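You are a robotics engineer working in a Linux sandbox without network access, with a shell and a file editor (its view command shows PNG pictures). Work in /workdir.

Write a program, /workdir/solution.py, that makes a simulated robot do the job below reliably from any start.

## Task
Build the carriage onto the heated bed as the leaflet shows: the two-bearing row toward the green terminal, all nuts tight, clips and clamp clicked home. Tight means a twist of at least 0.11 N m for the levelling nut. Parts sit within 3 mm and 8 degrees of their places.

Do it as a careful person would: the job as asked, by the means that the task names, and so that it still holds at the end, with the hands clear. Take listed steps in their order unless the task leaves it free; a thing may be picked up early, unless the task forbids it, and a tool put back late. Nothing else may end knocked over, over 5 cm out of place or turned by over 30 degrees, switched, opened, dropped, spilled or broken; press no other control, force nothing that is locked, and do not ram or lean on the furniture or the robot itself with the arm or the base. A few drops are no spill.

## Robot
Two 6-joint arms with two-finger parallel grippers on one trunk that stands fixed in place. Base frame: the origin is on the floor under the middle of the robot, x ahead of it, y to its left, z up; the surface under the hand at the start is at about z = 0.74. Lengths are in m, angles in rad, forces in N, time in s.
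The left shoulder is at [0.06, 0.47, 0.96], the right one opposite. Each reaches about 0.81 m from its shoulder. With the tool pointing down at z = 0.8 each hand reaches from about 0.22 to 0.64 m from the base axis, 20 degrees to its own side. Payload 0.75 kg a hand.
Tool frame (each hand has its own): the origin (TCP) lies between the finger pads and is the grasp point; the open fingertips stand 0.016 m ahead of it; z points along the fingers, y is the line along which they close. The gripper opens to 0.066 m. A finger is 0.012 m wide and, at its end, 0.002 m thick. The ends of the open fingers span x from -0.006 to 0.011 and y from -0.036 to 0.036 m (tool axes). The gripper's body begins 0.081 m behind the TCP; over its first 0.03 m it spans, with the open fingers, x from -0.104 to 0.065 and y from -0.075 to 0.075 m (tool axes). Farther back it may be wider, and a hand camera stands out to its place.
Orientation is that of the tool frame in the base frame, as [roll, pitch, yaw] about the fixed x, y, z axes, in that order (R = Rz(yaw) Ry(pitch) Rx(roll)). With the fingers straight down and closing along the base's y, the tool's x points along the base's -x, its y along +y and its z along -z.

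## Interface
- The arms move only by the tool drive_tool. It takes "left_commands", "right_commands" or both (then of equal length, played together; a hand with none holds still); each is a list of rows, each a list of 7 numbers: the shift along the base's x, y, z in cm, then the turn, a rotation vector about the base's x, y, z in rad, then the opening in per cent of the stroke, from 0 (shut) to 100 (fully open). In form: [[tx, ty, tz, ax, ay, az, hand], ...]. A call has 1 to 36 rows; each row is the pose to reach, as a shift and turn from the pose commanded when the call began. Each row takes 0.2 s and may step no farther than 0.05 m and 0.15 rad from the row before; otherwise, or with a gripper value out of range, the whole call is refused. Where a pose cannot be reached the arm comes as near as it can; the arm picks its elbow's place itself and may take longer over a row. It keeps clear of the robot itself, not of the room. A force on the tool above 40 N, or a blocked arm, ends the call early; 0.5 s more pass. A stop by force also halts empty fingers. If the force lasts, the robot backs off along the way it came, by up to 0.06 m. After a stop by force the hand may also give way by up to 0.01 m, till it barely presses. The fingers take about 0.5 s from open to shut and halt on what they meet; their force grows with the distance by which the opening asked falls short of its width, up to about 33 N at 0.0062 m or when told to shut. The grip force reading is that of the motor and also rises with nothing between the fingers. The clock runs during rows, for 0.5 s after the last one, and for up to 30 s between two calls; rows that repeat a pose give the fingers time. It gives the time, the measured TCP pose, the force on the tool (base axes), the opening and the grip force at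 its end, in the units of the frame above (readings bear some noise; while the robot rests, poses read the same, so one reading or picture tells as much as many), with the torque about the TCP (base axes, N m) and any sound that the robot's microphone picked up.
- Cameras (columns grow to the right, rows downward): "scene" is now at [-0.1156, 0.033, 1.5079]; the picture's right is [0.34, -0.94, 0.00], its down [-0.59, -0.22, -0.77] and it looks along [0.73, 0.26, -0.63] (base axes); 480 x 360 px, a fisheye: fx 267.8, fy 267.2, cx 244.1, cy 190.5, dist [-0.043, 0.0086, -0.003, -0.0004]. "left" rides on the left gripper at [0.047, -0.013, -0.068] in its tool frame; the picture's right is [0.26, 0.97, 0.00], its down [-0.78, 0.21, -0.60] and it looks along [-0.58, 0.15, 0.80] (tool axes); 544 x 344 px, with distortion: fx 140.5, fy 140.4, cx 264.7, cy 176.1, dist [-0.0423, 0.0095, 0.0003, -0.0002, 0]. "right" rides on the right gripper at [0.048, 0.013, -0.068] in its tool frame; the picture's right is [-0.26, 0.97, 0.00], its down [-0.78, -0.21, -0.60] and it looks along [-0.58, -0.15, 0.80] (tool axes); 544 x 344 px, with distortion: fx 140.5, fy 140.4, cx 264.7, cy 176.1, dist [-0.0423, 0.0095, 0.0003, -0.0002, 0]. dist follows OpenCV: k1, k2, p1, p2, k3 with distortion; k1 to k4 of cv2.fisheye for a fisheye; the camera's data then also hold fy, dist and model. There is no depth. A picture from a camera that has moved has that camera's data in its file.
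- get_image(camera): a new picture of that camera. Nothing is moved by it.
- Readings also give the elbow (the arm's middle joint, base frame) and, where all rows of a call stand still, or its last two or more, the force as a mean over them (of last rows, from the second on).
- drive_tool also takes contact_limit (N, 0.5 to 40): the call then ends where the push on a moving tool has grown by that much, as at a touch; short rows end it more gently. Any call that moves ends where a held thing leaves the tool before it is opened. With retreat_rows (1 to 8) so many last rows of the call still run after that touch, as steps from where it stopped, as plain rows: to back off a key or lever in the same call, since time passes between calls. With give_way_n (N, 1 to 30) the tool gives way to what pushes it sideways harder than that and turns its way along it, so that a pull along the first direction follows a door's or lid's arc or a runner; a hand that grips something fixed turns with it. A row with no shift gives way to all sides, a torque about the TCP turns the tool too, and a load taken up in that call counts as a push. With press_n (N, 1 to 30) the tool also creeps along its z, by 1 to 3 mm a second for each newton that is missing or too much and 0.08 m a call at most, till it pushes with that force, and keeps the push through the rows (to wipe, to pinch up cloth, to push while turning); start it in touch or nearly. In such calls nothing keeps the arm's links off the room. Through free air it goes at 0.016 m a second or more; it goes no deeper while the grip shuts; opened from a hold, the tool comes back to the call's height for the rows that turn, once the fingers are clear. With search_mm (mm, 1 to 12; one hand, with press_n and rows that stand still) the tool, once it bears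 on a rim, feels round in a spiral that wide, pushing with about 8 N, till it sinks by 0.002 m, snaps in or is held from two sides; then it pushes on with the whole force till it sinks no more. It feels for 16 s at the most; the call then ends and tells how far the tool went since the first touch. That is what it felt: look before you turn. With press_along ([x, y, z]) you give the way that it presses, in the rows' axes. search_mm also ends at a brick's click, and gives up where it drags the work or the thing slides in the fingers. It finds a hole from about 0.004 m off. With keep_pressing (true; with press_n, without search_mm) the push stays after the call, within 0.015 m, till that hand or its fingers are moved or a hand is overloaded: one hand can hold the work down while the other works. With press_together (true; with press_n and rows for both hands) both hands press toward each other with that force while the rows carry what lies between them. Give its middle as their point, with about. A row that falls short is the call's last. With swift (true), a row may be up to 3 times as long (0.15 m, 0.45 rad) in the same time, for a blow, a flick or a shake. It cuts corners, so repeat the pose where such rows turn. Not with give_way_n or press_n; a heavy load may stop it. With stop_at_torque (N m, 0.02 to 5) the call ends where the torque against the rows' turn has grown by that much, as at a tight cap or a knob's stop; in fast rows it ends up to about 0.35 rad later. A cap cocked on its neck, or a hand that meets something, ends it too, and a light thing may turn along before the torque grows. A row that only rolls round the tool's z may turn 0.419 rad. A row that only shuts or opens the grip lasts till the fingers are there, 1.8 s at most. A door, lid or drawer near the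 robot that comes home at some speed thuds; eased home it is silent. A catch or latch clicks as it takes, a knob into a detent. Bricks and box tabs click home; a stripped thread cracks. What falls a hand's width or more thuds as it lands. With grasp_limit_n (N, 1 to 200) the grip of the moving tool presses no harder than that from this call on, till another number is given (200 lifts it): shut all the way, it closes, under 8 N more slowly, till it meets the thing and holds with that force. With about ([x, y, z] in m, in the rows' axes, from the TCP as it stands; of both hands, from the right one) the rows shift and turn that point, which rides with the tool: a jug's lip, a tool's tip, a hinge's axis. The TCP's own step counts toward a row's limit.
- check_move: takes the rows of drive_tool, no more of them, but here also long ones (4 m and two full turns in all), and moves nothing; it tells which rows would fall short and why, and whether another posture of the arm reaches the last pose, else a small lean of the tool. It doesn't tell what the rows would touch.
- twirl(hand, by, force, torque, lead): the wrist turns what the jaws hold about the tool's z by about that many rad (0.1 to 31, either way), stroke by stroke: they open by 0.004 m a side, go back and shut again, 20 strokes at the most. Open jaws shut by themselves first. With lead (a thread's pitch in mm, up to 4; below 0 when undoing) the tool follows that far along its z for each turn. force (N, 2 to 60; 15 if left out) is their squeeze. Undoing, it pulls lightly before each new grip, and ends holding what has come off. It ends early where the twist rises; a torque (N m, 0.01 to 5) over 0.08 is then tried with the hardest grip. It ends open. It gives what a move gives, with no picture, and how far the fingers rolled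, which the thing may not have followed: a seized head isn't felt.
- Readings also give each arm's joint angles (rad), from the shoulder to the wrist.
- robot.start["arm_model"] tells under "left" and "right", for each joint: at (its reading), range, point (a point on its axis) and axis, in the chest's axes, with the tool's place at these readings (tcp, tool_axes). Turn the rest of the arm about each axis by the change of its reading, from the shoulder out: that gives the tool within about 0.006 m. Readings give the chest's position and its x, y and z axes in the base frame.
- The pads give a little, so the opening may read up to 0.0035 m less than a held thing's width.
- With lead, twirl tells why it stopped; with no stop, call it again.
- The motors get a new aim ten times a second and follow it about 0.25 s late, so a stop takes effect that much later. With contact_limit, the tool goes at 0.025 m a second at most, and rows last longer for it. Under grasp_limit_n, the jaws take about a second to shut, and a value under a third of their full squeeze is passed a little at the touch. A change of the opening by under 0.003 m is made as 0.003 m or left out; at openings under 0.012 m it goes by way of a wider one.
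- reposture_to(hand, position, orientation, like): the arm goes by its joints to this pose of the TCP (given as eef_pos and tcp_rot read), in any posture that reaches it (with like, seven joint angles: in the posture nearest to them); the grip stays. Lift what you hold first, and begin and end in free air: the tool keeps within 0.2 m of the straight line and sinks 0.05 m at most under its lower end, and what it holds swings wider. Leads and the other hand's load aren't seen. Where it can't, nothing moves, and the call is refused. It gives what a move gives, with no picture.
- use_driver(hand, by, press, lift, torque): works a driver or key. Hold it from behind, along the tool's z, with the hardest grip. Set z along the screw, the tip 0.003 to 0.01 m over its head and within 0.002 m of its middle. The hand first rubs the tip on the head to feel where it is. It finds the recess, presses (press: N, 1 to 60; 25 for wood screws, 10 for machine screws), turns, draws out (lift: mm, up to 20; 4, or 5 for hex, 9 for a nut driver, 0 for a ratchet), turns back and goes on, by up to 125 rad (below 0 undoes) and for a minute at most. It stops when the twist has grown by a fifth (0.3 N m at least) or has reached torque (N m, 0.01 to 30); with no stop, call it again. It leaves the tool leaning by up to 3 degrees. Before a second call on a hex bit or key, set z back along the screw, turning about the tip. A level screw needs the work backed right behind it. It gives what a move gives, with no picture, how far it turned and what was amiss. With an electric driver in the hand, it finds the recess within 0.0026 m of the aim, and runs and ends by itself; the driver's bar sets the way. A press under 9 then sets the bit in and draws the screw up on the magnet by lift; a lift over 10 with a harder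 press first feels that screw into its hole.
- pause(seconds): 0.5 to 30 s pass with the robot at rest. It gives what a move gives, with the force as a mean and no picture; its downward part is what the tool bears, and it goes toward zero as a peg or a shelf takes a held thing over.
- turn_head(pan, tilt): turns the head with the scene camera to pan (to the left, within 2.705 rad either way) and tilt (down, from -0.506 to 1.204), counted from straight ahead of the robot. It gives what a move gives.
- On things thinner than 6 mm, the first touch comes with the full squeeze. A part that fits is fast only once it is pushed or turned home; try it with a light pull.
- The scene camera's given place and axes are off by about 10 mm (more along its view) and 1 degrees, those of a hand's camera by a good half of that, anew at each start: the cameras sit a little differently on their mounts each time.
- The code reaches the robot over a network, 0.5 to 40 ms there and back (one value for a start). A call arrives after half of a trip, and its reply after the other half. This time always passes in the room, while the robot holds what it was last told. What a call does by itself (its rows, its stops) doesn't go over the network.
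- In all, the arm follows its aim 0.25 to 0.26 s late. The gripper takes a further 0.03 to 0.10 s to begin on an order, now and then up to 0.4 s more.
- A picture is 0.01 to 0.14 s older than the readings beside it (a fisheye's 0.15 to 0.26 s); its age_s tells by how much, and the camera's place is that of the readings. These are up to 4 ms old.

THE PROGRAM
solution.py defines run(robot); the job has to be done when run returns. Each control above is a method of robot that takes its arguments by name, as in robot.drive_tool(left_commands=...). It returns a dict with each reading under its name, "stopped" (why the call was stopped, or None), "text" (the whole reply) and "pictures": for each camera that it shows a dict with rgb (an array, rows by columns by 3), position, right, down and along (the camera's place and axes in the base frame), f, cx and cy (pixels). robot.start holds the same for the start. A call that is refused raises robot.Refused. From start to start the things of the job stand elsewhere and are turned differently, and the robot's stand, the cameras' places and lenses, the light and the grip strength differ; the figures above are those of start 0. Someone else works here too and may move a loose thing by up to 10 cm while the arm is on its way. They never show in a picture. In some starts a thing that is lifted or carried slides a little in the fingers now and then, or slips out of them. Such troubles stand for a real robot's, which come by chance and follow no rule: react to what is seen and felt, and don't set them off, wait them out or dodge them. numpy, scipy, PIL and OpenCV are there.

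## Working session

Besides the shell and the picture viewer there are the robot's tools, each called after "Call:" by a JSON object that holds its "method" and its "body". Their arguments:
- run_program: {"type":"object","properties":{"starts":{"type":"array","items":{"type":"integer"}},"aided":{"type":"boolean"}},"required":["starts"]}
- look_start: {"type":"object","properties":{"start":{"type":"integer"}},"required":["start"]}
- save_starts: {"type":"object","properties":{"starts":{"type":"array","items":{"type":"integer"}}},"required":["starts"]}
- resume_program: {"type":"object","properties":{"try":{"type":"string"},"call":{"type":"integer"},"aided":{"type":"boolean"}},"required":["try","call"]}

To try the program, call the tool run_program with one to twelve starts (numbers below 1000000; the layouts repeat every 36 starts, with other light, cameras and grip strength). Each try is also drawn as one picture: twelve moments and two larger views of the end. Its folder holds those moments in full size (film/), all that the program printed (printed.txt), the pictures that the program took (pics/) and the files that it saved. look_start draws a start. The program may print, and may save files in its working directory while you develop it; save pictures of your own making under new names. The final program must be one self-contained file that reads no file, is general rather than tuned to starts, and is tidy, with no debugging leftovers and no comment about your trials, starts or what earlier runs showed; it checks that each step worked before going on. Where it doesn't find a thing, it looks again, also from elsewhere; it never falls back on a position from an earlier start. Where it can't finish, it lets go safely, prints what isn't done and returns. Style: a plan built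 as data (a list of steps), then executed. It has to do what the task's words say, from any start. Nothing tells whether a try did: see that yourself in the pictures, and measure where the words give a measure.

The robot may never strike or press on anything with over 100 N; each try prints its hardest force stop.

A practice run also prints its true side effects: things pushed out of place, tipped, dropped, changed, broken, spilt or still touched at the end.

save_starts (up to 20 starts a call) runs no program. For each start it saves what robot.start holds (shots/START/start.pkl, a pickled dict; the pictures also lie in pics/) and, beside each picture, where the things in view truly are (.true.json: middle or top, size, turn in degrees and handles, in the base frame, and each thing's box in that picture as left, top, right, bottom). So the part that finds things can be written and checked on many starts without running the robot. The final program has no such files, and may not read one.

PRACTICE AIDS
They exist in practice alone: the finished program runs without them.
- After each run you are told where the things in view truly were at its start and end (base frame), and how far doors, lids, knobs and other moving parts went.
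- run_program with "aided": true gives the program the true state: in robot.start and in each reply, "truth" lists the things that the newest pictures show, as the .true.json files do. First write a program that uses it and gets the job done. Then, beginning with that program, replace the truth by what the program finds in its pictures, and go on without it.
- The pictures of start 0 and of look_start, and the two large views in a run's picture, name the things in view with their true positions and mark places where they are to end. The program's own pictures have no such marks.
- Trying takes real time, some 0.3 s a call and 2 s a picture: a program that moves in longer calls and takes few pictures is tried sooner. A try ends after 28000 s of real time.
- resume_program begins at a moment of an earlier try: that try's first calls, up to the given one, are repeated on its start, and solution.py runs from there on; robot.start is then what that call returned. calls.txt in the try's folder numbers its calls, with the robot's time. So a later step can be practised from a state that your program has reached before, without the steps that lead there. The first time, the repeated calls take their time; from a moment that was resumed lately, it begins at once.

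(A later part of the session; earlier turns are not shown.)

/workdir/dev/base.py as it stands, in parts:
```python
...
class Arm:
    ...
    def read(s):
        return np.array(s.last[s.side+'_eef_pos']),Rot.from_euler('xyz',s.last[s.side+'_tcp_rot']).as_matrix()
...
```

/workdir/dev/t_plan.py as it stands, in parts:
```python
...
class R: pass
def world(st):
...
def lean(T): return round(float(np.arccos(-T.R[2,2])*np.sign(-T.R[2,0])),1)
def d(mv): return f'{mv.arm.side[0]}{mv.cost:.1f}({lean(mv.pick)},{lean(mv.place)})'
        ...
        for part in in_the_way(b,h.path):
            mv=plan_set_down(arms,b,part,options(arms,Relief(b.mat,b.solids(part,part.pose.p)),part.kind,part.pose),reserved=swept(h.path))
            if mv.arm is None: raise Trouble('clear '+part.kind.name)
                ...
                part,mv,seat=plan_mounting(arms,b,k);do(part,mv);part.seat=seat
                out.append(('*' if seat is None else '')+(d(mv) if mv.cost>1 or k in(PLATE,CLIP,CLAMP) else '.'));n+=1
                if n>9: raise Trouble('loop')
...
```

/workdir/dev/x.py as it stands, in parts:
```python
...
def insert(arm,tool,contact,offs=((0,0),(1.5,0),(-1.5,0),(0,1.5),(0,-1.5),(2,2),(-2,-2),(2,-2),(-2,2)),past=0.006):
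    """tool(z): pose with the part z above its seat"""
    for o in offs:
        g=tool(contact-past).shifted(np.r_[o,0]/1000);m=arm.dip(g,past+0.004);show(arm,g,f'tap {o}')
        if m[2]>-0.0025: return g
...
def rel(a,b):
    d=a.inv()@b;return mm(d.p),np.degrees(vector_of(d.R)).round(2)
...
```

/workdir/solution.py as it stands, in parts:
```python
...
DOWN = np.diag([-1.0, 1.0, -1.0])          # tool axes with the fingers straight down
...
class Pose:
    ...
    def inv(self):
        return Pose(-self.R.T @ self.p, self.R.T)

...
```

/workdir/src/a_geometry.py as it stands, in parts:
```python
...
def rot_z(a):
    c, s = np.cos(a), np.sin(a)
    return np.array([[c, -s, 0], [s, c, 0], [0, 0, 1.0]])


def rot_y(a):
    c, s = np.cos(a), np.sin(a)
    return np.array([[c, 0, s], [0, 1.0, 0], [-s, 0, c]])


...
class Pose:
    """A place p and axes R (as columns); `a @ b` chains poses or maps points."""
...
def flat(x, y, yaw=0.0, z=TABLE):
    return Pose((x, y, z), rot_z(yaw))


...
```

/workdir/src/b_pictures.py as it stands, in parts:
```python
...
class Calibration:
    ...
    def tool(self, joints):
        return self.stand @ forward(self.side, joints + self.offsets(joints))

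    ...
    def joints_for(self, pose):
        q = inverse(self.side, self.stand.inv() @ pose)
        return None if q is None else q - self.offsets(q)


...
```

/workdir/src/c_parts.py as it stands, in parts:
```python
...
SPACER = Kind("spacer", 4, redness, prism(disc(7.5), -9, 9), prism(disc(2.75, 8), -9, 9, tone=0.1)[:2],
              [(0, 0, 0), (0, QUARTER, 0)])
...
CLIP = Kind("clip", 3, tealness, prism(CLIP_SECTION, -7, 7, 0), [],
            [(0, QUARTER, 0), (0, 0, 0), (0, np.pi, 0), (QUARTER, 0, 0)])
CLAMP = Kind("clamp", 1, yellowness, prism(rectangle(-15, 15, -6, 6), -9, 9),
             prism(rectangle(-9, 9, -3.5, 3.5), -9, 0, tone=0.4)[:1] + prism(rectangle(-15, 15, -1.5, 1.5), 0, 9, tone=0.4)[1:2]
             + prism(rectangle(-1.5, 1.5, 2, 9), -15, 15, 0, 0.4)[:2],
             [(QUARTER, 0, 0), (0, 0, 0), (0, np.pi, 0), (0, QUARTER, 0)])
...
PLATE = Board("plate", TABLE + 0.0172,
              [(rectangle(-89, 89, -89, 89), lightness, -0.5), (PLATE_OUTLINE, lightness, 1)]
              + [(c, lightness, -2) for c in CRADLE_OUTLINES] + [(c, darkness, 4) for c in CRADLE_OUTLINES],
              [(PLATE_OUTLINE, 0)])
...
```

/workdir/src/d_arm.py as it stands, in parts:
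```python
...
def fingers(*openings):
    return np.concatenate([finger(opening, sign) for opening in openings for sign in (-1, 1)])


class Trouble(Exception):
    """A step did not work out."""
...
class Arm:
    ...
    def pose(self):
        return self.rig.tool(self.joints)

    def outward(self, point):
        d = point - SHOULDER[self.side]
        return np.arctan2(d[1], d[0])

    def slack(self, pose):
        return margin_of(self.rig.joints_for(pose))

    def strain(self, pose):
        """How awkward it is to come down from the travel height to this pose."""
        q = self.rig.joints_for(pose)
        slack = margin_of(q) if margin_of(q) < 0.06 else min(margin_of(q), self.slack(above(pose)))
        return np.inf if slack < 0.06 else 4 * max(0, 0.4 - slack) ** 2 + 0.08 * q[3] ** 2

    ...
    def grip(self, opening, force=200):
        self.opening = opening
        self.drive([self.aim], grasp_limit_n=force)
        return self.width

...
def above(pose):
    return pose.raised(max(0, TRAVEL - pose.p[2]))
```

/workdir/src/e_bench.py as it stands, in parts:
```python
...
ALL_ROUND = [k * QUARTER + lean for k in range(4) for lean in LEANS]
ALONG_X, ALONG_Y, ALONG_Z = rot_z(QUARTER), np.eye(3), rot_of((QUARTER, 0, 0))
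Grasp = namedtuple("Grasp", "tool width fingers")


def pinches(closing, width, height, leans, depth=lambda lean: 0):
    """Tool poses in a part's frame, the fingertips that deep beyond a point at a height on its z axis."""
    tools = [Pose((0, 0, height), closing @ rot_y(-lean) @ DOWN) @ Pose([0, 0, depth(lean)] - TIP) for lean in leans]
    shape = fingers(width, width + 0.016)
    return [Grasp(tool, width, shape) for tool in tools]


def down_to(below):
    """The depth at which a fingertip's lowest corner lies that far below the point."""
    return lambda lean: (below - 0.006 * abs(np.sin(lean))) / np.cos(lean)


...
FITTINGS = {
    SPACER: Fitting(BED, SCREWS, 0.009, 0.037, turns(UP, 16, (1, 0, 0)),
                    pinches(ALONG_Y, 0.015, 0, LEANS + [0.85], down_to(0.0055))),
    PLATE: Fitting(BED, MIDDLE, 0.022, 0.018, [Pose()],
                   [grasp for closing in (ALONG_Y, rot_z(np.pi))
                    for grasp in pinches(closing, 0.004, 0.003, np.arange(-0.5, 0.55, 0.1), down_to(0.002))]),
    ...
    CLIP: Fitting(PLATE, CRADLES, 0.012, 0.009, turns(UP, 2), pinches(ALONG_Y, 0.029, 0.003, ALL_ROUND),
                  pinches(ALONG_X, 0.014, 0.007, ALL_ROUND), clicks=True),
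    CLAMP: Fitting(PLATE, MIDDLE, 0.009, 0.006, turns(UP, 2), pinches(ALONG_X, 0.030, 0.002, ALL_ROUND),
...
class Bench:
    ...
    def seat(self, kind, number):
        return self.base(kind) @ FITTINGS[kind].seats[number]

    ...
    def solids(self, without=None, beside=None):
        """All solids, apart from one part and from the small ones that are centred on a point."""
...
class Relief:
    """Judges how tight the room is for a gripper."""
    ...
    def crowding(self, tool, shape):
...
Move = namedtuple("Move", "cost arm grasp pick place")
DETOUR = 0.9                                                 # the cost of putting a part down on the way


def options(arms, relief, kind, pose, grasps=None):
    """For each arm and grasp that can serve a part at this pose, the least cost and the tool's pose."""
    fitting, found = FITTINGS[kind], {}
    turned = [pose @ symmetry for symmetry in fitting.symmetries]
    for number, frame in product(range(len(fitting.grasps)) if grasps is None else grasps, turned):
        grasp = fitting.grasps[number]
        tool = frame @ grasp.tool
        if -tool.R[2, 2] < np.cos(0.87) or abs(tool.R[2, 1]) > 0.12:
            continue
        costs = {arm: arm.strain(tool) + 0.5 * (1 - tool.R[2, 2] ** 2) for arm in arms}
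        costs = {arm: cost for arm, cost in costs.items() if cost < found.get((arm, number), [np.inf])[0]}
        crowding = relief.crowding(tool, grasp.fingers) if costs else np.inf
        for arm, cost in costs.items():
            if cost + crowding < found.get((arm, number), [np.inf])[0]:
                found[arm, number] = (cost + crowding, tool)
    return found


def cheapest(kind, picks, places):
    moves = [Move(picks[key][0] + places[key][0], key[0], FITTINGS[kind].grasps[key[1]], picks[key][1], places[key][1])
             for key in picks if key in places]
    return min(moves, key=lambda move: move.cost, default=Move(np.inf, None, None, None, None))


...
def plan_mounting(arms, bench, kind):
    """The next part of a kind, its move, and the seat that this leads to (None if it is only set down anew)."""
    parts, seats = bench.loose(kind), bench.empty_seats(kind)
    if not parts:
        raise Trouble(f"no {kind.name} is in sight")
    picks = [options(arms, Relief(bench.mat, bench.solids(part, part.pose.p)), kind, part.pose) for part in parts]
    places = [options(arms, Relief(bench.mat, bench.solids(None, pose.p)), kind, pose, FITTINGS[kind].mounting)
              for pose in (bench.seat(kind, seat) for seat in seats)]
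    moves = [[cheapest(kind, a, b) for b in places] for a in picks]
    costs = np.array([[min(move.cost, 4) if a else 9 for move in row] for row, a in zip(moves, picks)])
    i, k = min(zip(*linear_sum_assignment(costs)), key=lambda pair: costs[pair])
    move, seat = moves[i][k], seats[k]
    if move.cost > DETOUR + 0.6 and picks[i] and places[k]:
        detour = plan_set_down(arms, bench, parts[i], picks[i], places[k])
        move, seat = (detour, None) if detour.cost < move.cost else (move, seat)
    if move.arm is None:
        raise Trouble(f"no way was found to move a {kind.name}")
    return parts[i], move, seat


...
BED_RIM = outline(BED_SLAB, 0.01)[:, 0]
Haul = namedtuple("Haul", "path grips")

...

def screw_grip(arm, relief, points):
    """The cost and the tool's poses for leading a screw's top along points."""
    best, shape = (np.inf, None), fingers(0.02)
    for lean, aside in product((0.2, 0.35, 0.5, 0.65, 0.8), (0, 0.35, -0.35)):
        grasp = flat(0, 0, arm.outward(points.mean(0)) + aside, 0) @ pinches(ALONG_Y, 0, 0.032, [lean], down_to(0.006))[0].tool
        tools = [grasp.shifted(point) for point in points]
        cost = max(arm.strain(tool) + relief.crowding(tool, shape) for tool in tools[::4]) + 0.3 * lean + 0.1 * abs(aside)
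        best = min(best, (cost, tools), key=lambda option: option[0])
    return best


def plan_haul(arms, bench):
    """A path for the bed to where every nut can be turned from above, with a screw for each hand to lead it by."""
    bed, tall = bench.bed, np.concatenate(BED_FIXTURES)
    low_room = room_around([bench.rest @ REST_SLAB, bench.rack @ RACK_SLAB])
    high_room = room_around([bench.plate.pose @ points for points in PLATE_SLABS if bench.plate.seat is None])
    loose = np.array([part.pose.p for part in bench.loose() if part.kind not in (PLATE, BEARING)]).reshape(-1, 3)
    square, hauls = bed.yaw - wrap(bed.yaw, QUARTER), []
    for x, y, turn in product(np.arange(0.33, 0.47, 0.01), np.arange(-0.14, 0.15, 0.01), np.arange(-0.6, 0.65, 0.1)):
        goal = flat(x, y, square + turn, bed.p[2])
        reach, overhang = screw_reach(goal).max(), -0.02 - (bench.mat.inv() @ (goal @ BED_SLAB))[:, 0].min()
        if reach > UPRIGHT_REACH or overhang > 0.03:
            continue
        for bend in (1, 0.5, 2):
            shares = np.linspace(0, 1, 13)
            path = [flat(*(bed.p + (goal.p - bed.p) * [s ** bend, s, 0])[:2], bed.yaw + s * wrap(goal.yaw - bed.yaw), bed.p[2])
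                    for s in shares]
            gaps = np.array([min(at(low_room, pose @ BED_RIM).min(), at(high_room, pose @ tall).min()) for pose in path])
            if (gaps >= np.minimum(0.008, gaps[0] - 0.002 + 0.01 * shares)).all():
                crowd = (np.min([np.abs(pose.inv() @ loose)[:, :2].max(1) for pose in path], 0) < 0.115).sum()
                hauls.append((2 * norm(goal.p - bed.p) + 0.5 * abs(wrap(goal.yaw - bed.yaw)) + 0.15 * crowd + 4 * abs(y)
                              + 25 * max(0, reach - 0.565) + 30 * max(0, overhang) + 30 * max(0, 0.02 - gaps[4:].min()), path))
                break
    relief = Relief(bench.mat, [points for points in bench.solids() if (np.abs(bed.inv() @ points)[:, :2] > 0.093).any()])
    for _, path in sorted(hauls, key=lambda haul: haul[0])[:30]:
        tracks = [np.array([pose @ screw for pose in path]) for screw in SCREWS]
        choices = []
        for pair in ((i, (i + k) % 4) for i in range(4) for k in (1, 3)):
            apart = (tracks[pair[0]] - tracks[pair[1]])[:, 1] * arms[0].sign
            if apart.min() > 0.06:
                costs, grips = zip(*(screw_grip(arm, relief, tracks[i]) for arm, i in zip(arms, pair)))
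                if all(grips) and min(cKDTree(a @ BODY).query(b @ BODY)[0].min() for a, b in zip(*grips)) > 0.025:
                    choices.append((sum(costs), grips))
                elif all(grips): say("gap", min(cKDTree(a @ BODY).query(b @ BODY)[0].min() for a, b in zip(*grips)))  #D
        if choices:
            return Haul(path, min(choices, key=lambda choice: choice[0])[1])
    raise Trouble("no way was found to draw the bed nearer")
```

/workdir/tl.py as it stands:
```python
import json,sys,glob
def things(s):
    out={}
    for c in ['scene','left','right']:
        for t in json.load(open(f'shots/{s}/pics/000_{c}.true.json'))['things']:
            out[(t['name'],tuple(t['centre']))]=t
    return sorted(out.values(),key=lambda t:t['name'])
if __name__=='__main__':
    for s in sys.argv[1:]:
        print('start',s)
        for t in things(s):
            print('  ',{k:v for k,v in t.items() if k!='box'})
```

```bash
cd /workdir; python3 - <<'E'
p='src/e_bench.py';s=open(p).read()
a=s.index('def screw_grip(');b=s.index('def plan_haul')
s=s[:a]+'''def screw_grips(arm, relief, points):
    """The costs and the tool's poses for leading a screw's top along points."""
    grips = []
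    for grasp, aside in product(SCREW_GRASPS, (0.3, -0.3, 0.7, -0.7)):
        tools = [flat(*point[:2], arm.outward(points.mean(0)) + aside, point[2]) @ grasp.tool for point in points]
        grips.append((max(arm.strain(tool) + relief.crowding(tool, grasp.fingers) for tool in tools[::4]), tools))
    return [grip for grip in grips if grip[0] < np.inf]


def gap_between(a, b):
    return cKDTree(a @ BODY).query(b @ BODY)[0].min()


'''+s[b:]
s=s.replace('''Haul = namedtuple''','''SCREW_GRASPS = (pinches(ALONG_Y, 0.004, 0.031, [0.4, 0.6, 0.8], down_to(0.006))
                + pinches(rot_z(np.pi), 0.004, 0.031, [-0.25, -0.45, -0.65], down_to(0.006)))
Haul = namedtuple''')
a=s.index('        choices = []\n');b=s.index('    raise Trouble("no way was found to draw')
s=s[:a]+'''        pairs = [(tracks[i], tracks[k]) for i, k in product(range(4), repeat=2)
                 if (i - k) % 2 and ((tracks[i] - tracks[k])[:, 1] * arms[0].sign).min() > 0.06]
        choices = [choice for pair in pairs for choice in product(*map(screw_grips, arms, [relief] * 2, pair))]
        for (_, one), (_, other) in sorted(choices, key=lambda choice: choice[0][0] + choice[1][0]):
            if min(map(gap_between, one[::4], other[::4])) > 0.04:
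                return Haul(path, [one, other])
'''+s[b:]
open(p,'w').write(s)
E
(python3 dev/t_plan.py $(seq 0 17) > /tmp/p1.txt 2>&1 &) ; python3 dev/t_plan.py $(seq 18 35) > /tmp/p2.txt 2>&1; sleep 20; cat /tmp/p1.txt /tmp/p2.txt
```

```text
0 bed->0.37,-0.01,d1 r0.559 2s c0.0 c0.0 c0.1 c0.1 |spac . . . . |plat l0.0(-0.1,-0.1) |nut . . . . |bear . . . |clip r0.7(0.9,-0.7) l0.8(0.9,-0.7) r0.9(0.9,-0.7) |clam *l2.4(0.0,0.0) l1.4(-0.7,0.9) 5s
1 bed->0.34,0.10,d-1 r0.562 3s c0.0 c0.0 c0.0 |spac . . . . |plat l0.0(-0.1,-0.1) |nut . . . r1.1(0.6,0.6) |bear . . *r1.5(0.0,0.0) . |clip l0.8(-0.7,0.9) r1.1(0.9,-0.7) *l2.4(0.2,0.2) l0.8(0.9,-0.7) |clam *l2.3(0.0,0.0) l1.3(-0.7,0.9) 7s
2 bed->0.37,0.00,d-1 r0.562 3s c0.0 c0.0 |spac . . . . |plat l0.0(-0.1,-0.1) |nut . . . . |bear . . r1.6(0.0,-0.4) |clip r0.9(0.7,-0.9) *r5.0(0.2,0.2) r0.8(0.7,-0.9) *r2.3(-0.2,-0.2) r1.3(-0.7,0.9) |clam l1.6(-0.7,0.9) 6s
3 bed->0.39,0.00,d0 r0.566 1s c0.3 c0.0 c0.0 c0.1 c0.0 c0.2 |spac . . . . |plat l0.1(-0.2,-0.2) |nut . . . . |bear . . r1.0(0.0,0.4) |clip l0.8(0.9,-0.7) *r1.7(0.2,0.2) r0.7(0.7,-0.9) *r2.1(0.2,0.2) r1.0(0.7,-0.9) |clam *l2.2(0.0,0.0) l1.3(-0.7,0.9) 6s
4 bed->0.35,0.05,d0 r0.576 3s c0.1 c0.0 c0.0 c0.0 |spac . . . . |plat l0.0(-0.0,-0.0) |nut . . . . |bear . . r1.7(0.0,0.6) |clip l0.9(-0.7,0.9) l1.0(0.7,-0.9) *l2.2(-0.0,-0.0) l1.3(-0.7,0.9) |clam *r2.7(0.4,0.4) r1.6(-0.7,0.9) 7s
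5 bed->0.38,0.01,d2 r0.566 2s c0.1 c0.1 c0.1 c0.1 c0.0 |spac . . . . |plat l0.0(-0.1,-0.1) |nut . . . . |bear . . r1.1(0.0,0.4) |clip l0.9(0.7,-0.9) l1.3(0.7,-0.9) *l2.2(0.0,0.0) l1.3(-0.7,0.9) |clam r1.3(-0.7,0.9) 4s
6 bed->0.37,-0.12,d-0 r0.564 3s c0.1 c0.1 c0.0 c0.1 c0.1 |spac . . . . |plat TROUBLE no way was found to move a plate 4s
7 bed->0.38,0.04,d-13 r0.560 3s c0.0 c0.0 c0.0 |spac . . . . |plat l0.0(-0.1,-0.1) |nut . . . r1.6(0.8,0.8) |bear . . *r1.7(0.0,0.0) . |clip l1.1(0.7,-0.9) *r1.9(0.0,0.0) l0.9(0.9,-0.7) *r1.9(0.2,0.2) r1.0(0.9,-0.7) |clam *r3.0(-0.2,-0.2) l1.8(-0.7,0.9) 8s
8 bed->0.38,-0.02,d7 r0.563 4s c0.0 c0.0 c0.0 c0.0 |spac . . . . |plat l0.1(-0.2,-0.2) |nut . . . . |bear . . r1.6(-0.2,-0.4) |clip *l1.8(-0.0,-0.0) l0.7(0.9,-0.7) *r1.6(-0.0,-0.0) r0.7(0.9,-0.7) *r1.7(-0.0,-0.0) r0.7(0.9,-0.7) |clam r1.4(-0.7,0.9) 9s
9 bed->0.34,0.05,d-3 r0.560 4s c0.0 c0.0 |spac . . . . |plat l0.0(-0.0,-0.0) |nut . . . r1.3(-0.6,-0.6) |bear . . l2.7(0.6,0.4) |clip l0.8(0.7,-0.9) *l1.8(0.0,0.0) l0.8(0.9,-0.7) *r1.9(-0.2,-0.2) r0.8(0.9,-0.7) |clam *r1.9(0.9,-0.7) r0.4(-0.2,-0.2) 8s
10 bed->0.38,0.01,d2 r0.561 2s c0.0 c0.1 c0.1 c0.0 c0.0 |spac . . . . |plat l0.4(0.1,0.1) |nut . . . . |bear . . r1.5(0.0,0.0) |clip r0.7(0.7,-0.9) l0.9(0.7,-0.9) *r2.9(-0.6,-0.6) r1.1(-0.7,0.9) |clam l1.4(-0.7,0.9) 5s
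11 bed->0.39,0.00,d-2 r0.566 2s c0.0 c0.0 c0.0 c0.0 c0.0 |spac . . . . |plat l0.1(-0.2,-0.2) |nut . . . . |bear . . r1.0(0.0,0.4) |clip l0.7(0.7,-0.9) r0.8(0.9,-0.7) *r1.9(0.2,0.2) r0.8(0.9,-0.7) |clam *l1.9(0.9,-0.7) l0.3(0.4,0.4) 6s
12 bed->0.39,-0.01,d5 r0.569 4s c0.0 c0.1 c0.0 |spac . . . . |plat l0.1(-0.2,-0.2) |nut . . . . |bear . . r1.2(0.0,0.4) |clip l0.7(0.7,-0.9) l1.4(-0.7,0.9) *l2.0(-0.0,-0.0) l1.1(-0.7,0.9) |clam *l4.9(0.0,0.0) *l2.5(0.0,0.0) r1.6(-0.7,0.9) 9s
13 bed->0.42,0.00,d2 r0.587 0s c0.7 c0.1 c0.1 c0.0 c0.0 |spac . . . . |plat l0.1(-0.2,-0.2) |nut . . . r1.1(0.7,0.7) |bear r1.6(0.0,-0.2) r1.7(0.0,-0.2) TROUBLE no way was found to move a bearing 3s
14 bed->0.39,0.00,d-8 r0.566 2s c0.0 c0.0 c0.0 c0.0 |spac . . . . |plat l0.1(-0.2,-0.2) |nut . . . . |bear . . r1.0(0.0,0.4) |clip r0.7(0.7,-0.9) r0.8(0.9,-0.7) *r2.2(-0.2,-0.2) r1.1(-0.7,0.9) |clam r1.4(-0.7,0.9) 4s
15 bed->0.39,0.00,d-1 r0.566 3s c0.0 |spac . . . . |plat l0.1(0.2,0.2) |nut . . . . |bear . . r1.0(0.0,0.4) |clip r0.8(0.7,-0.9) r1.2(0.7,-0.9) *r2.1(-0.0,-0.0) r1.2(-0.7,0.9) |clam l1.5(-0.7,0.9) 5s
16 bed->0.38,0.01,d-6 r0.561 3s c0.0 c0.1 c0.0 |spac . . . . |plat l0.0(-0.1,-0.1) |nut . . . . |bear . . r1.4(0.0,0.4) |clip l0.7(0.7,-0.9) r0.9(0.7,-0.9) *r2.3(-0.4,-0.4) r1.0(0.9,-0.7) |clam *r2.3(-0.0,-0.0) r1.3(-0.7,0.9) 6s
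17 bed->0.38,-0.01,d2 r0.566 2s c0.1 c0.0 c0.0 c0.0 c0.0 |spac . . . . |plat l0.3(-0.3,-0.3) |nut . . . . |bear . . . |clip l0.8(0.9,-0.7) *l2.2(-0.0,-0.0) l0.8(-0.7,0.9) *r1.7(-0.0,-0.0) r0.7(0.9,-0.7) |clam l1.4(-0.7,0.9) 5s
/workdir/dev/t_plan.py:25: RuntimeWarning: invalid value encountered in arccos
  def lean(T): return round(float(np.arccos(-T.R[2,2])*np.sign(-T.R[2,0])),1)
18 bed->0.39,0.00,d1 r0.566 4s c0.0 c0.0 c0.0 |spac . . . . |plat l0.1(-0.2,-0.2) |nut . . . . |bear . . r1.0(0.0,0.4) |clip r0.8(0.9,-0.7) l1.0(0.7,-0.9) l1.0(-0.7,0.9) |clam *l1.7(0.9,-0.7) l0.2(nan,0.0) 7s
19 bed->0.37,0.01,d0 r0.559 3s c0.0 c0.0 c0.0 c0.0 c0.0 |spac . . . . |plat l0.0(-0.1,-0.1) |nut . . . . |bear . . r1.0(0.0,0.4) |clip l0.8(0.7,-0.9) l1.0(0.9,-0.7) TROUBLE no way was found to move a clip 5s
20 bed->0.35,-0.06,d-1 r0.565 3s c0.0 c0.1 |spac . . . . |plat l0.1(-0.2,-0.2) |nut . . . . |bear . . . |clip r0.7(0.7,-0.9) *r2.1(-0.0,-0.0) r0.7(0.9,-0.7) *l1.8(0.0,0.0) l0.9(0.9,-0.7) |clam *l2.6(nan,0.0) l1.7(-0.7,0.9) 9s
21 bed->0.36,-0.12,d-1 r0.560 2s c0.1 c0.1 c0.1 |spac . . . . |plat l0.5(0.5,0.5) |nut . . . r1.6(0.8,0.8) |bear . . . |clip r0.9(0.7,-0.9) *l1.8(0.0,0.0) l0.8(0.9,-0.7) *l1.8(-0.0,-0.0) r0.9(0.9,-0.7) |clam r1.9(-0.7,0.9) 7s
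22 bed->0.39,0.01,d-5 r0.569 2s c0.0 c0.0 c0.0 |spac . . . . |plat l0.0(-0.1,-0.1) |nut . . . . |bear . . r1.4(0.0,0.4) |clip l0.7(0.7,-0.9) r0.7(0.9,-0.7) r1.0(-0.7,0.9) |clam l1.7(-0.7,0.9) 4s
23 bed->0.38,0.01,d-2 r0.566 2s c0.1 c0.0 c0.0 c0.0 |spac . . . . |plat l0.0(-0.1,-0.1) |nut . . . . |bear . . r1.5(-0.4,0.4) |clip *l2.2(-0.0,0.0) l0.7(0.7,-0.9) *r1.5(-0.0,-0.0) r0.6(0.9,-0.7) *l1.9(0.2,0.2) l0.8(0.9,-0.7) |clam r1.7(-0.7,0.9) 7s
24 bed->0.42,0.00,d14 r0.587 0s c0.1 c0.0 |spac . . . . |plat l0.5(-0.2,-0.2) |nut . . . . |bear . . r1.2(-0.2,-0.2) |clip l0.7(0.7,-0.9) *l2.0(-0.0,-0.0) l0.7(-0.7,0.9) *r2.5(0.4,0.4) r1.1(-0.7,0.9) |clam *l2.2(-0.7,0.9) l0.4(0.2,0.2) 4s
25 bed->0.39,0.00,d29 r0.566 2s c0.1 c0.0 c0.0 |spac . . . . |plat l0.1(-0.2,-0.2) |nut . . . . |bear . . r1.0(0.0,0.4) |clip l1.0(0.7,-0.9) r1.3(0.7,-0.9) *r1.8(-0.0,-0.0) r0.8(0.9,-0.7) |clam *l2.3(0.0,0.0) l1.4(-0.7,0.9) 7s
26 bed->0.39,0.00,d0 r0.566 4s c0.0 c0.0 c0.0 |spac . . . . |plat l0.1(-0.2,-0.2) |nut . . . . |bear . . r1.0(0.0,0.4) |clip r0.6(0.9,-0.7) l0.7(0.7,-0.9) *l1.7(0.0,0.0) l0.8(-0.7,0.9) |clam l1.6(-0.7,0.9) 7s
27 bed->0.36,-0.02,d-8 r0.570 3s c0.0 c0.1 |spac . . . . |plat l0.1(-0.2,-0.2) |nut . . . . |bear . . r1.2(-0.2,0.4) |clip l0.6(0.9,-0.7) r0.9(0.9,-0.7) r1.0(-0.7,0.9) |clam r1.3(-0.7,0.9) 5s
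28 bed->0.39,0.00,d-3 r0.566 3s c0.0 c0.0 c0.0 c0.0 |spac . . . . |plat l0.1(-0.2,-0.2) |nut . . . . |bear . . r1.0(0.0,0.4) |clip l0.7(0.7,-0.9) l1.0(-0.7,0.9) r2.7(0.7,-0.9) |clam *r2.1(0.0,0.0) r1.2(-0.7,0.9) 8s
29 bed->0.39,0.00,d-1 r0.566 3s c0.0 c0.1 |spac . . . . |plat l0.1(-0.2,-0.2) |nut . . . . |bear . . r1.0(0.0,0.4) |clip *r1.7(-0.0,-0.0) r0.7(0.9,-0.7) *l1.6(0.0,0.0) l0.6(0.9,-0.7) *r1.7(0.0,0.0) r0.8(-0.7,0.9) |clam r2.1(-0.7,0.9) 8s
30 bed->0.39,0.00,d2 r0.566 4s c0.1 c0.0 c0.0 c0.0 |spac . . . . |plat l0.1(-0.1,-0.1) |nut . . . . |bear . . . |clip r0.8(0.7,-0.9) l1.4(-0.7,0.9) *l1.6(0.0,0.0) l0.7(0.9,-0.7) |clam *r1.9(-0.7,0.9) r0.2(-0.0,0.0) 8s
31 bed->0.37,0.01,d3 r0.559 2s c0.0 c0.0 c0.0 c0.0 |spac . . . . |plat l0.0(-0.1,-0.1) |nut . . . . |bear . . r1.0(0.0,0.4) |clip l0.7(0.7,-0.9) r0.8(0.9,-0.7) *r1.8(0.0,0.0) r0.9(0.9,-0.7) |clam *r2.6(-0.2,-0.2) r1.5(-0.7,0.9) 6s
32 bed->0.38,0.02,d-1 r0.564 4s c0.0 c0.0 |spac . . . . |plat l0.0(-0.1,-0.1) |nut . . . . |bear . . r2.1(0.0,-0.6) |clip r1.8(0.9,-0.7) *r1.7(-0.0,-0.0) l0.7(0.7,-0.9) *r2.0(0.0,0.0) l0.8(-0.7,0.9) |clam *l2.2(-0.0,-0.0) l1.3(-0.7,0.9) 9s
33 bed->0.38,-0.01,d11 r0.561 2s c0.0 c0.0 c0.0 |spac . . . . |plat l0.1(0.2,0.2) |nut . . . . |bear . . r1.6(0.0,-0.4) |clip *l1.8(0.0,0.0) l0.8(0.7,-0.9) *r2.1(-0.2,-0.2) r0.7(0.9,-0.7) *r2.2(0.4,0.4) r0.7(0.9,-0.7) |clam *l2.3(-0.0,0.0) l1.4(-0.7,0.9) 7s
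34 bed->0.37,0.01,d0 r0.559 2s c0.1 c0.0 c0.0 |spac . . . . |plat l0.0(-0.1,-0.1) |nut . . . . |bear . . r1.0(0.0,0.4) |clip *l2.3(-0.0,0.0) l0.8(0.7,-0.9) *r1.9(-0.2,-0.2) r0.8(0.9,-0.7) *r5.6(-0.6,-0.6) *r2.0(-0.0,-0.0) r1.0(0.9,-0.7) |clam *l2.2(-0.2,-0.2) l1.3(-0.7,0.9) 7s
35 bed->0.39,0.00,d-1 r0.566 2s c0.0 c0.1 c0.0 c0.0 |spac . . . . |plat l0.1(-0.2,-0.2) |nut . . . r1.1(0.7,0.7) |bear . . r1.0(0.0,0.4) |clip r0.9(0.7,-0.9) l1.1(0.9,-0.7) *r1.8(-0.0,0.0) r0.8(0.9,-0.7) |clam *r1.9(0.9,-0.7) r0.3(0.4,0.4) 5s
```

```bash
cd /workdir; python3 - <<'E'
p='src/e_bench.py';s=open(p).read()
s=s.replace('''Grasp = namedtuple("Grasp", "tool width fingers")


def pinches(closing, width, height, leans, depth=lambda lean: 0):
    """Tool poses in a part's frame, the fingertips that deep beyond a point at a height on its z axis."""
    tools = [Pose((0, 0, height), closing @ rot_y(-lean) @ DOWN) @ Pose([0, 0, depth(lean)] - TIP) for lean in leans]
    shape = fingers(width, width + 0.016)
    return [Grasp(tool, width, shape) for tool in tools]
''','''WIDE, NARROW = 0.015, 0.007                                  # the fingers' extra opening to take and to let go
Grasp = namedtuple("Grasp", "tool width wide narrow")


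def pinches(closing, width, height, leans, depth=lambda lean: 0, aside=0):
    """Tool poses in a part's frame, the fingertips that deep beyond a point at a height on its z axis."""
    tools = [Pose((0, aside, height), closing @ rot_y(-lean) @ DOWN) @ Pose([0, 0, depth(lean)] - TIP) for lean in leans]
    shapes = fingers(width, width + WIDE), fingers(width, width + NARROW)
    return [Grasp(tool, width, *shapes) for tool in tools]
''')
s=s.replace('''                  pinches(ALONG_X, 0.014, 0.007, ALL_ROUND), clicks=True),''','''                  pinches(ALONG_X, 0.014, 0.007, ALL_ROUND) + pinches(ALONG_Z, 0.024, 0, ALL_ROUND, aside=0.0125)
                  + pinches(ALONG_Z.T, 0.024, 0, ALL_ROUND, aside=0.0125), clicks=True),''')
s=s.replace('''def options(arms, relief, kind, pose, grasps=None):''','''def options(arms, relief, kind, pose, grasps=None, mounting=False):''')
s=s.replace('''        costs = {arm: arm.strain(tool) + 0.5 * (1 - tool.R[2, 2] ** 2) for arm in arms}
''','''        slant = 0.5 * (1 - tool.R[2, 2] ** 2) + 0.6 * mounting * (1 - (tool.R[2] @ SIGHT) ** 2)
        costs = {arm: arm.strain(tool) + slant for arm in arms}
''')
s=s.replace("relief.crowding(tool, grasp.fingers) if costs","relief.crowding(tool, grasp.narrow if mounting else grasp.wide) if costs")
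s=s.replace("relief.crowding(tool, grasp.fingers) for tool","relief.crowding(tool, grasp.wide) for tool")
s=s.replace('''DETOUR = 0.9 ''','''SIGHT = np.array([-0.47, 0, 0.88])                           # from a hand's camera to what the hand holds
DETOUR = 0.9 ''')
s=s.replace('''def cheapest(''','''def ways_to_take(arms, bench, part):
    return options(arms, Relief(bench.mat, bench.solids(part, part.pose.p)), part.kind, part.pose)


def ways_to_mount(arms, bench, kind, pose):
    return options(arms, Relief(bench.mat, bench.solids(None, pose.p)), kind, pose, FITTINGS[kind].mounting, True)


def cheapest(''')
a=s.index('    picks = [options(arms');b=s.index('    moves = [[cheapest')
s=s[:a]+'''    picks = [ways_to_take(arms, bench, part) for part in parts]
    places = [ways_to_mount(arms, bench, kind, bench.seat(kind, seat)) for seat in seats]
'''+s[b:]
s=s.replace('for bend in (1, 0.5, 2):','for bend in (1, 0.6, 1.7, 0.35, 3):')
s=s.replace("[s ** bend, s, 0]","[s ** max(1, bend), s ** max(1, 1 / bend), 0]")
s=s.replace('''    for _, path in sorted(hauls, key=lambda haul: haul[0])[:30]:
''','''    plate_picks = ways_to_take(arms, bench, bench.plate)
    for _, path in sorted(hauls, key=lambda haul: haul[0])[:60]:
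        plate_places = options(arms, Relief(bench.mat, []), PLATE, path[-1] @ FITTINGS[PLATE].seats[0])
        if bench.plate.seat is None and cheapest(PLATE, plate_picks, plate_places).cost > 2:
            continue
''')
open(p,'w').write(s)
p='dev/t_plan.py';s=open(p).read()
s=s.replace("options(arms,Relief(b.mat,b.solids(part,part.pose.p)),part.kind,part.pose)","ways_to_take(arms,b,part)").replace("np.arccos(-T.R[2,2])","np.arccos(min(1,-T.R[2,2]))").replace("mv.cost>1 or k in(PLATE,CLIP,CLAMP)","mv.cost>1.3 or k in(PLATE,CLAMP) or seat is None")
open(p,'w').write(s)
E
(python3 dev/t_plan.py $(seq 0 17) > /tmp/p1.txt 2>&1 &) ; python3 dev/t_plan.py $(seq 18 35) > /tmp/p2.txt 2>&1; sleep 25; cat /tmp/p1.txt /tmp/p2.txt | sed 's/ c0.[01]//g; s/ \.//g; s/|spac //; s/|nut |/|/'
```

```text
0 bed->0.37,-0.01,d1 r0.559 3s |plat l0.1(-0.2,-0.2) |bear |clip |clam *l2.9(0.0,0.0) l2.0(-0.7,0.9) 7s
1 bed->0.34,0.10,d-1 r0.562 5s |plat l0.1(-0.2,-0.2) |bear *r1.5(0.0,0.0) |clip *r1.9(0.2,0.2) |clam *l2.9(0.0,0.0) *l1.7(-0.7,0.9) l0.2(0.0,0.0) 9s
2 bed->0.37,0.00,d-1 r0.562 3s |plat l0.1(-0.2,-0.2) |bear |clip *r4.4(0.4,0.4) *r2.5(-0.0,-0.0) r1.5(-0.7,0.9) |clam l2.2(-0.7,0.9) 9s
3 bed->0.39,0.00,d0 r0.566 2s c0.3 c0.2 |plat l0.1(-0.2,-0.2) |bear |clip *r1.8(-0.0,-0.0) *r2.0(-0.2,-0.2) |clam *l2.8(0.0,0.0) l1.9(-0.7,0.9) 8s
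4 bed->0.35,0.05,d0 r0.576 4s |plat l0.1(-0.2,-0.2) |bear |clip *l2.5(-0.0,-0.0) l1.5(-0.7,0.9) |clam *r3.3(0.4,0.4) r2.2(-0.7,0.9) 10s
5 bed->0.38,0.01,d2 r0.566 2s |plat l0.1(-0.1,-0.1) |bear |clip |clam r1.9(-0.7,0.9) 6s
6 TROUBLE no way was found to draw the bed nearer 4s
7 bed->0.38,0.04,d-13 r0.560 3s |plat l0.1(-0.2,-0.2) |nut r1.9(-0.7,-0.7) |bear *r1.7(0.0,0.0) |clip *r1.9(0.0,0.0) *r2.0(0.0,0.0) |clam *r3.6(-0.2,-0.2) *r2.1(0.9,-0.7) l0.6(-0.4,-0.4) 9s
8 bed->0.38,-0.02,d7 r0.563 6s |plat l0.1(-0.2,-0.2) |bear |clip *l1.8(-0.0,-0.0) *r1.6(-0.0,-0.0) *r1.7(-0.0,-0.0) |clam *r1.9(-0.7,0.9) r0.3(-0.2,-0.2) 13s
9 bed->0.34,0.05,d-3 r0.560 6s |plat l0.1(-0.2,-0.2) |bear l1.9(0.6,-0.2) |clip *r1.9(-0.2,-0.2) |clam *r2.0(0.9,-0.7) r0.5(-0.2,-0.2) 11s
10 bed->0.38,0.01,d2 r0.561 3s |plat l0.5(-0.1,-0.1) |bear |clip *r3.2(-0.6,-0.6) r1.4(-0.7,0.9) |clam *l1.9(-0.7,0.9) l0.3(-0.2,-0.2) 9s
11 bed->0.39,0.00,d-2 r0.566 4s |plat l0.2(-0.3,-0.3) |bear |clip *r1.7(-0.0,-0.0) *r1.9(-0.2,-0.2) |clam *l2.0(0.9,-0.7) l0.3(-0.2,-0.2) 13s
12 bed->0.39,-0.01,d5 r0.569 7s |plat l0.2(-0.2,-0.2) |bear |clip l1.5(0.7,-0.9) *l2.2(-0.0,-0.0) |clam *l4.9(0.0,0.0) *l3.1(0.0,0.0) *l2.1(-0.7,0.9) l0.6(0.2,0.2) 15s
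13 bed->0.42,0.00,d2 r0.587 1s c0.5 |plat l0.1(-0.3,-0.3) |nut r1.6(0.7,0.7) |bear r1.6(0.0,-0.4) r1.8(0.0,-0.2) TROUBLE no way was found to move a bearing 5s
14 bed->0.39,0.00,d-8 r0.566 3s |plat l0.1(-0.2,-0.2) |bear |clip *r2.4(-0.0,-0.0) r1.5(-0.7,0.9) |clam *r1.9(0.9,-0.7) r0.3(-0.0,-0.0) 8s
15 bed->0.39,0.00,d-1 r0.566 5s |plat l0.2(-0.1,-0.1) |bear |clip *r2.3(-0.0,-0.0) r1.4(-0.7,0.9) |clam *l2.0(-0.7,0.9) l0.3(-0.0,0.0) 9s
16 bed->0.38,0.01,d-6 r0.561 5s |plat l0.1(-0.2,-0.2) |bear |clip *r2.3(-0.4,-0.4) |clam *r2.9(-0.0,-0.0) r1.9(-0.7,0.9) 9s
17 bed->0.38,-0.02,d2 r0.573 4s |plat l0.4(-0.3,-0.3) |bear |clip *l2.4(-0.0,-0.0) *r1.7(-0.0,-0.0) |clam l2.0(-0.7,0.9) 12s
18 bed->0.39,0.00,d1 r0.566 5s |plat l0.1(-0.2,-0.2) |bear |clip |clam *l1.9(0.9,-0.7) l0.3(-0.0,0.0) 9s
19 bed->0.37,0.01,d0 r0.559 5s |plat l0.1(-0.2,-0.2) |bear |clip *l3.2(-0.4,-0.4) l1.6(-0.7,0.9) |clam *l2.8(0.0,0.0) *l1.9(-0.7,0.9) l0.3(-0.2,-0.2) 11s
20 bed->0.35,-0.06,d-1 r0.565 5s |plat l0.2(-0.3,-0.3) |bear |clip *r2.4(-0.0,-0.0) *l1.9(0.0,0.0) |clam *l3.1(-0.0,0.0) *l2.2(-0.7,0.9) r0.6(-0.4,-0.4) 12s
21 bed->0.36,-0.01,d-1 r0.552 3s |plat l0.2(-0.3,-0.3) |nut r2.2(0.8,0.8) |bear |clip *l1.8(0.0,0.0) |clam *l2.8(0.0,0.0) *l1.8(0.9,-0.7) l0.3(-0.2,-0.2) 9s
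22 bed->0.39,0.01,d-5 r0.569 2s r1.4(0.7,0.7) |plat l0.1(-0.1,-0.1) |bear |clip |clam *l2.0(0.9,-0.7) l0.3(-0.2,-0.2) 6s
23 bed->0.38,0.01,d-2 r0.566 3s |plat l0.1(-0.2,-0.2) |bear |clip *r1.7(-0.0,-0.0) *r2.4(-0.0,-0.0) *l1.8(-0.2,-0.2) |clam r2.3(-0.7,0.9) 10s
24 bed->0.42,0.00,d14 r0.587 1s |plat l0.5(-0.2,-0.2) |bear |clip *l2.3(-0.0,-0.0) *r2.8(0.4,0.4) r1.5(-0.7,0.9) |clam *l2.4(-0.7,0.9) l0.7(0.2,0.2) 5s
25 bed->0.39,0.00,d29 r0.566 3s |plat l0.1(-0.2,-0.2) |bear |clip *r1.8(-0.0,-0.0) |clam *l2.8(0.0,0.0) l1.9(-0.7,0.9) 10s
26 bed->0.39,0.00,d0 r0.566 6s l1.4(0.7,0.7) |plat l0.1(-0.2,-0.2) |bear |clip *l1.8(0.0,0.0) |clam *l2.1(0.9,-0.7) l0.3(-0.2,-0.2) 11s
27 bed->0.36,-0.02,d-8 r0.570 5s |plat l0.1(-0.2,-0.2) |bear |clip |clam *r1.8(-0.7,0.9) r0.3(-0.2,-0.2) 9s
28 bed->0.39,0.00,d-3 r0.566 6s |plat l0.1(-0.2,-0.2) |bear |clip *r2.1(-0.4,-0.4) |clam *r2.7(0.0,0.0) *r1.8(-0.7,0.9) r0.3(-0.0,0.0) 14s
29 bed->0.39,0.00,d-1 r0.566 6s |plat l0.1(-0.2,-0.2) |bear |clip *r1.7(0.2,0.2) *l1.6(0.0,0.0) *r1.8(0.0,0.0) |clam *r2.4(0.9,-0.7) r0.3(-0.2,-0.2) 15s
30 bed->0.39,0.00,d2 r0.566 7s |plat l0.2(-0.1,-0.1) |bear |clip l1.5(0.7,-0.9) *l1.7(0.0,0.0) |clam *r2.1(-0.7,0.9) r0.3(-0.0,0.0) 14s
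31 bed->0.37,0.01,d3 r0.559 4s |plat l0.1(-0.2,-0.2) |bear |clip *r1.8(-0.0,-0.0) |clam *r3.2(-0.2,-0.2) r2.1(-0.7,0.9) 12s
32 bed->0.38,0.02,d-1 r0.564 6s |plat l0.1(-0.2,-0.2) |bear |clip r1.8(0.9,-0.7) *r1.7(-0.0,-0.0) *r2.0(0.0,0.0) |clam *l2.8(-0.0,-0.0) *l1.8(-0.7,0.9) l0.4(-0.2,-0.2) 16s
33 bed->0.38,-0.01,d11 r0.561 3s |plat l0.2(-0.1,-0.1) |bear |clip *l2.4(0.0,0.0) *r1.7(-0.2,-0.2) *r2.2(0.4,0.4) |clam *l2.8(-0.0,0.0) l1.9(-0.7,0.9) 12s
34 bed->0.37,0.01,d0 r0.559 4s |plat l0.1(-0.2,-0.2) |bear |clip *l2.5(-0.0,0.0) *r1.9(-0.2,-0.2) *r5.6(-0.6,-0.6) *r2.0(-0.0,-0.0) |clam *l2.8(-0.2,-0.2) *l1.8(-0.7,0.9) l0.3(-0.2,-0.2) 14s
35 bed->0.39,0.00,d-1 r0.566 4s |plat l0.1(-0.2,-0.2) |nut r1.6(0.7,0.7) |bear |clip *r1.6(0.0,0.0) |clam *r1.9(0.9,-0.7) r0.3(-0.2,-0.2) 11s
```

```bash
cd /workdir; cat > /tmp/d.py <<'E'
import sys;sys.path.insert(0,'/workdir/dev')
from t_plan import *
arms,b=world(6);print(b.plate.pose.p,np.degrees(b.plate.pose.yaw),b.bed.p,b.mat.p)
print({(k[0].side,k[1]):round(v[0],2) for k,v in ways_to_take(arms,b,b.plate).items()})
for st in range(36):
    arms,b=world(st);w=ways_to_take(arms,b,b.plate);print(st,round(min([v[0] for v in w.values()],default=9),2),len(w),end=' | ')
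arms,b=world(13);print(b.rack.p,np.degrees(b.rack.yaw),b.bed.p,b.mat.p)
E
python3 /tmp/d.py
```

```text
[0.566  0.092  0.7572] -100.0 [ 0.558 -0.16   0.743] [ 0.2785 -0.3935  0.74  ]
{}
0 0.0 22 | 1 0.01 19 | 2 0.01 19 | 3 0.01 22 | 4 0.0 22 | 5 0.0 22 | 6 9 0 | 7 0.03 22 | 8 0.0 22 | 9 0.0 22 | 10 0.11 12 | 11 0.1 15 | 12 0.0 22 | 13 0.02 17 | 14 0.06 16 | 15 0.0 22 | 16 0.0 22 | 17 0.27 8 | 18 0.0 22 | 19 0.0 22 | 20 0.01 18 | 21 0.12 10 | 22 0.0 22 | 23 0.02 20 | 24 0.34 14 | 25 0.02 18 | 26 0.05 16 | 27 0.03 17 | 28 0.0 22 | 29 0.0 22 | 30 0.0 20 | 31 0.0 22 | 32 0.0 22 | 33 0.02 22 | 34 0.0 22 | 35 0.03 14 | [ 0.475  -0.1233  0.7445] 175.0 [0.582 0.037 0.743] [ 0.352 -0.172  0.74 ]
```

```bash
cd /workdir; cat > /tmp/d.py <<'E'
import sys;sys.path.insert(0,'/workdir/dev')
from t_plan import *
arms,b=world(6);rel=Relief(b.mat,b.solids(None,b.plate.pose.p))
for g in FITTINGS[PLATE].grasps:
    T=b.plate.pose@g.tool;q=arms[1].rig.joints_for(T)
    if q is not None: print(lean(T),q,arms[1].slack(above(T)),rel.crowding(T,g.wide))
E
python3 /tmp/d.py
```

```text
0.4 [-0.52    1.2293  0.4885 -0.3898  1.3022  1.3069] 0.013239809226402666 inf
0.5 [-0.4884  1.1843  0.6087 -0.5057  1.2263  1.4014] 0.11681925236326318 inf
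-0.5 [-0.48    1.1771  0.633  -0.5095  1.2153 -1.7236] 0.13048190115530356 inf
-0.4 [-0.5113  1.2138  0.5277 -0.3933  1.2836 -1.8171] 0.0634526693384912 inf
-0.3 [-0.5431  1.3023  0.325  -0.283   1.4098 -1.9084] -1.0 1.5
```

```bash
cd /workdir; cat > /tmp/d.py <<'E'
import sys;sys.path.insert(0,'/workdir/dev')
from t_plan import *
arms,b=world(6);rel=Relief(b.mat,b.solids(b.plate,b.plate.pose.p))
for g in FITTINGS[PLATE].grasps:
    T=b.plate.pose@g.tool;q=arms[1].rig.joints_for(T)
    if q is not None:
        P=T@np.r_[g.wide,BODY];d=at(rel.layers,P)[:,0]-P[:,2];print(lean(T),rel.crowding(T,g.wide),arms[1].strain(T),d.max(),b.plate.pose.inv()@P[d.argmax()])
print([(p.kind.name,p.pose.p.round(3)) for p in b.parts if p.kind in(SPACER,CLAMP)])
E
python3 /tmp/d.py
```

```text
0.4 0.0 inf -0.00400001831054686 [-0.0057 -0.002   0.001 ]
0.5 0.0 inf -0.00400001831054686 [-0.0057 -0.002   0.001 ]
-0.5 0.32624562787031697 inf -0.00400001831054686 [-0.0057  0.002   0.001 ]
-0.4 0.009884197173671838 inf -0.00400001831054686 [-0.0057  0.002   0.001 ]
-0.3 0.0 inf -0.00400001831054686 [-0.0057  0.002   0.001 ]
[('spacer', array([0.364, 0.054, 0.749])), ('spacer', array([0.407, 0.067, 0.749])), ('spacer', array([ 0.416, -0.184,  0.749])), ('spacer', array([ 0.334, -0.076,  0.749])), ('clamp', array([ 0.575, -0.032,  0.746]))]
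```

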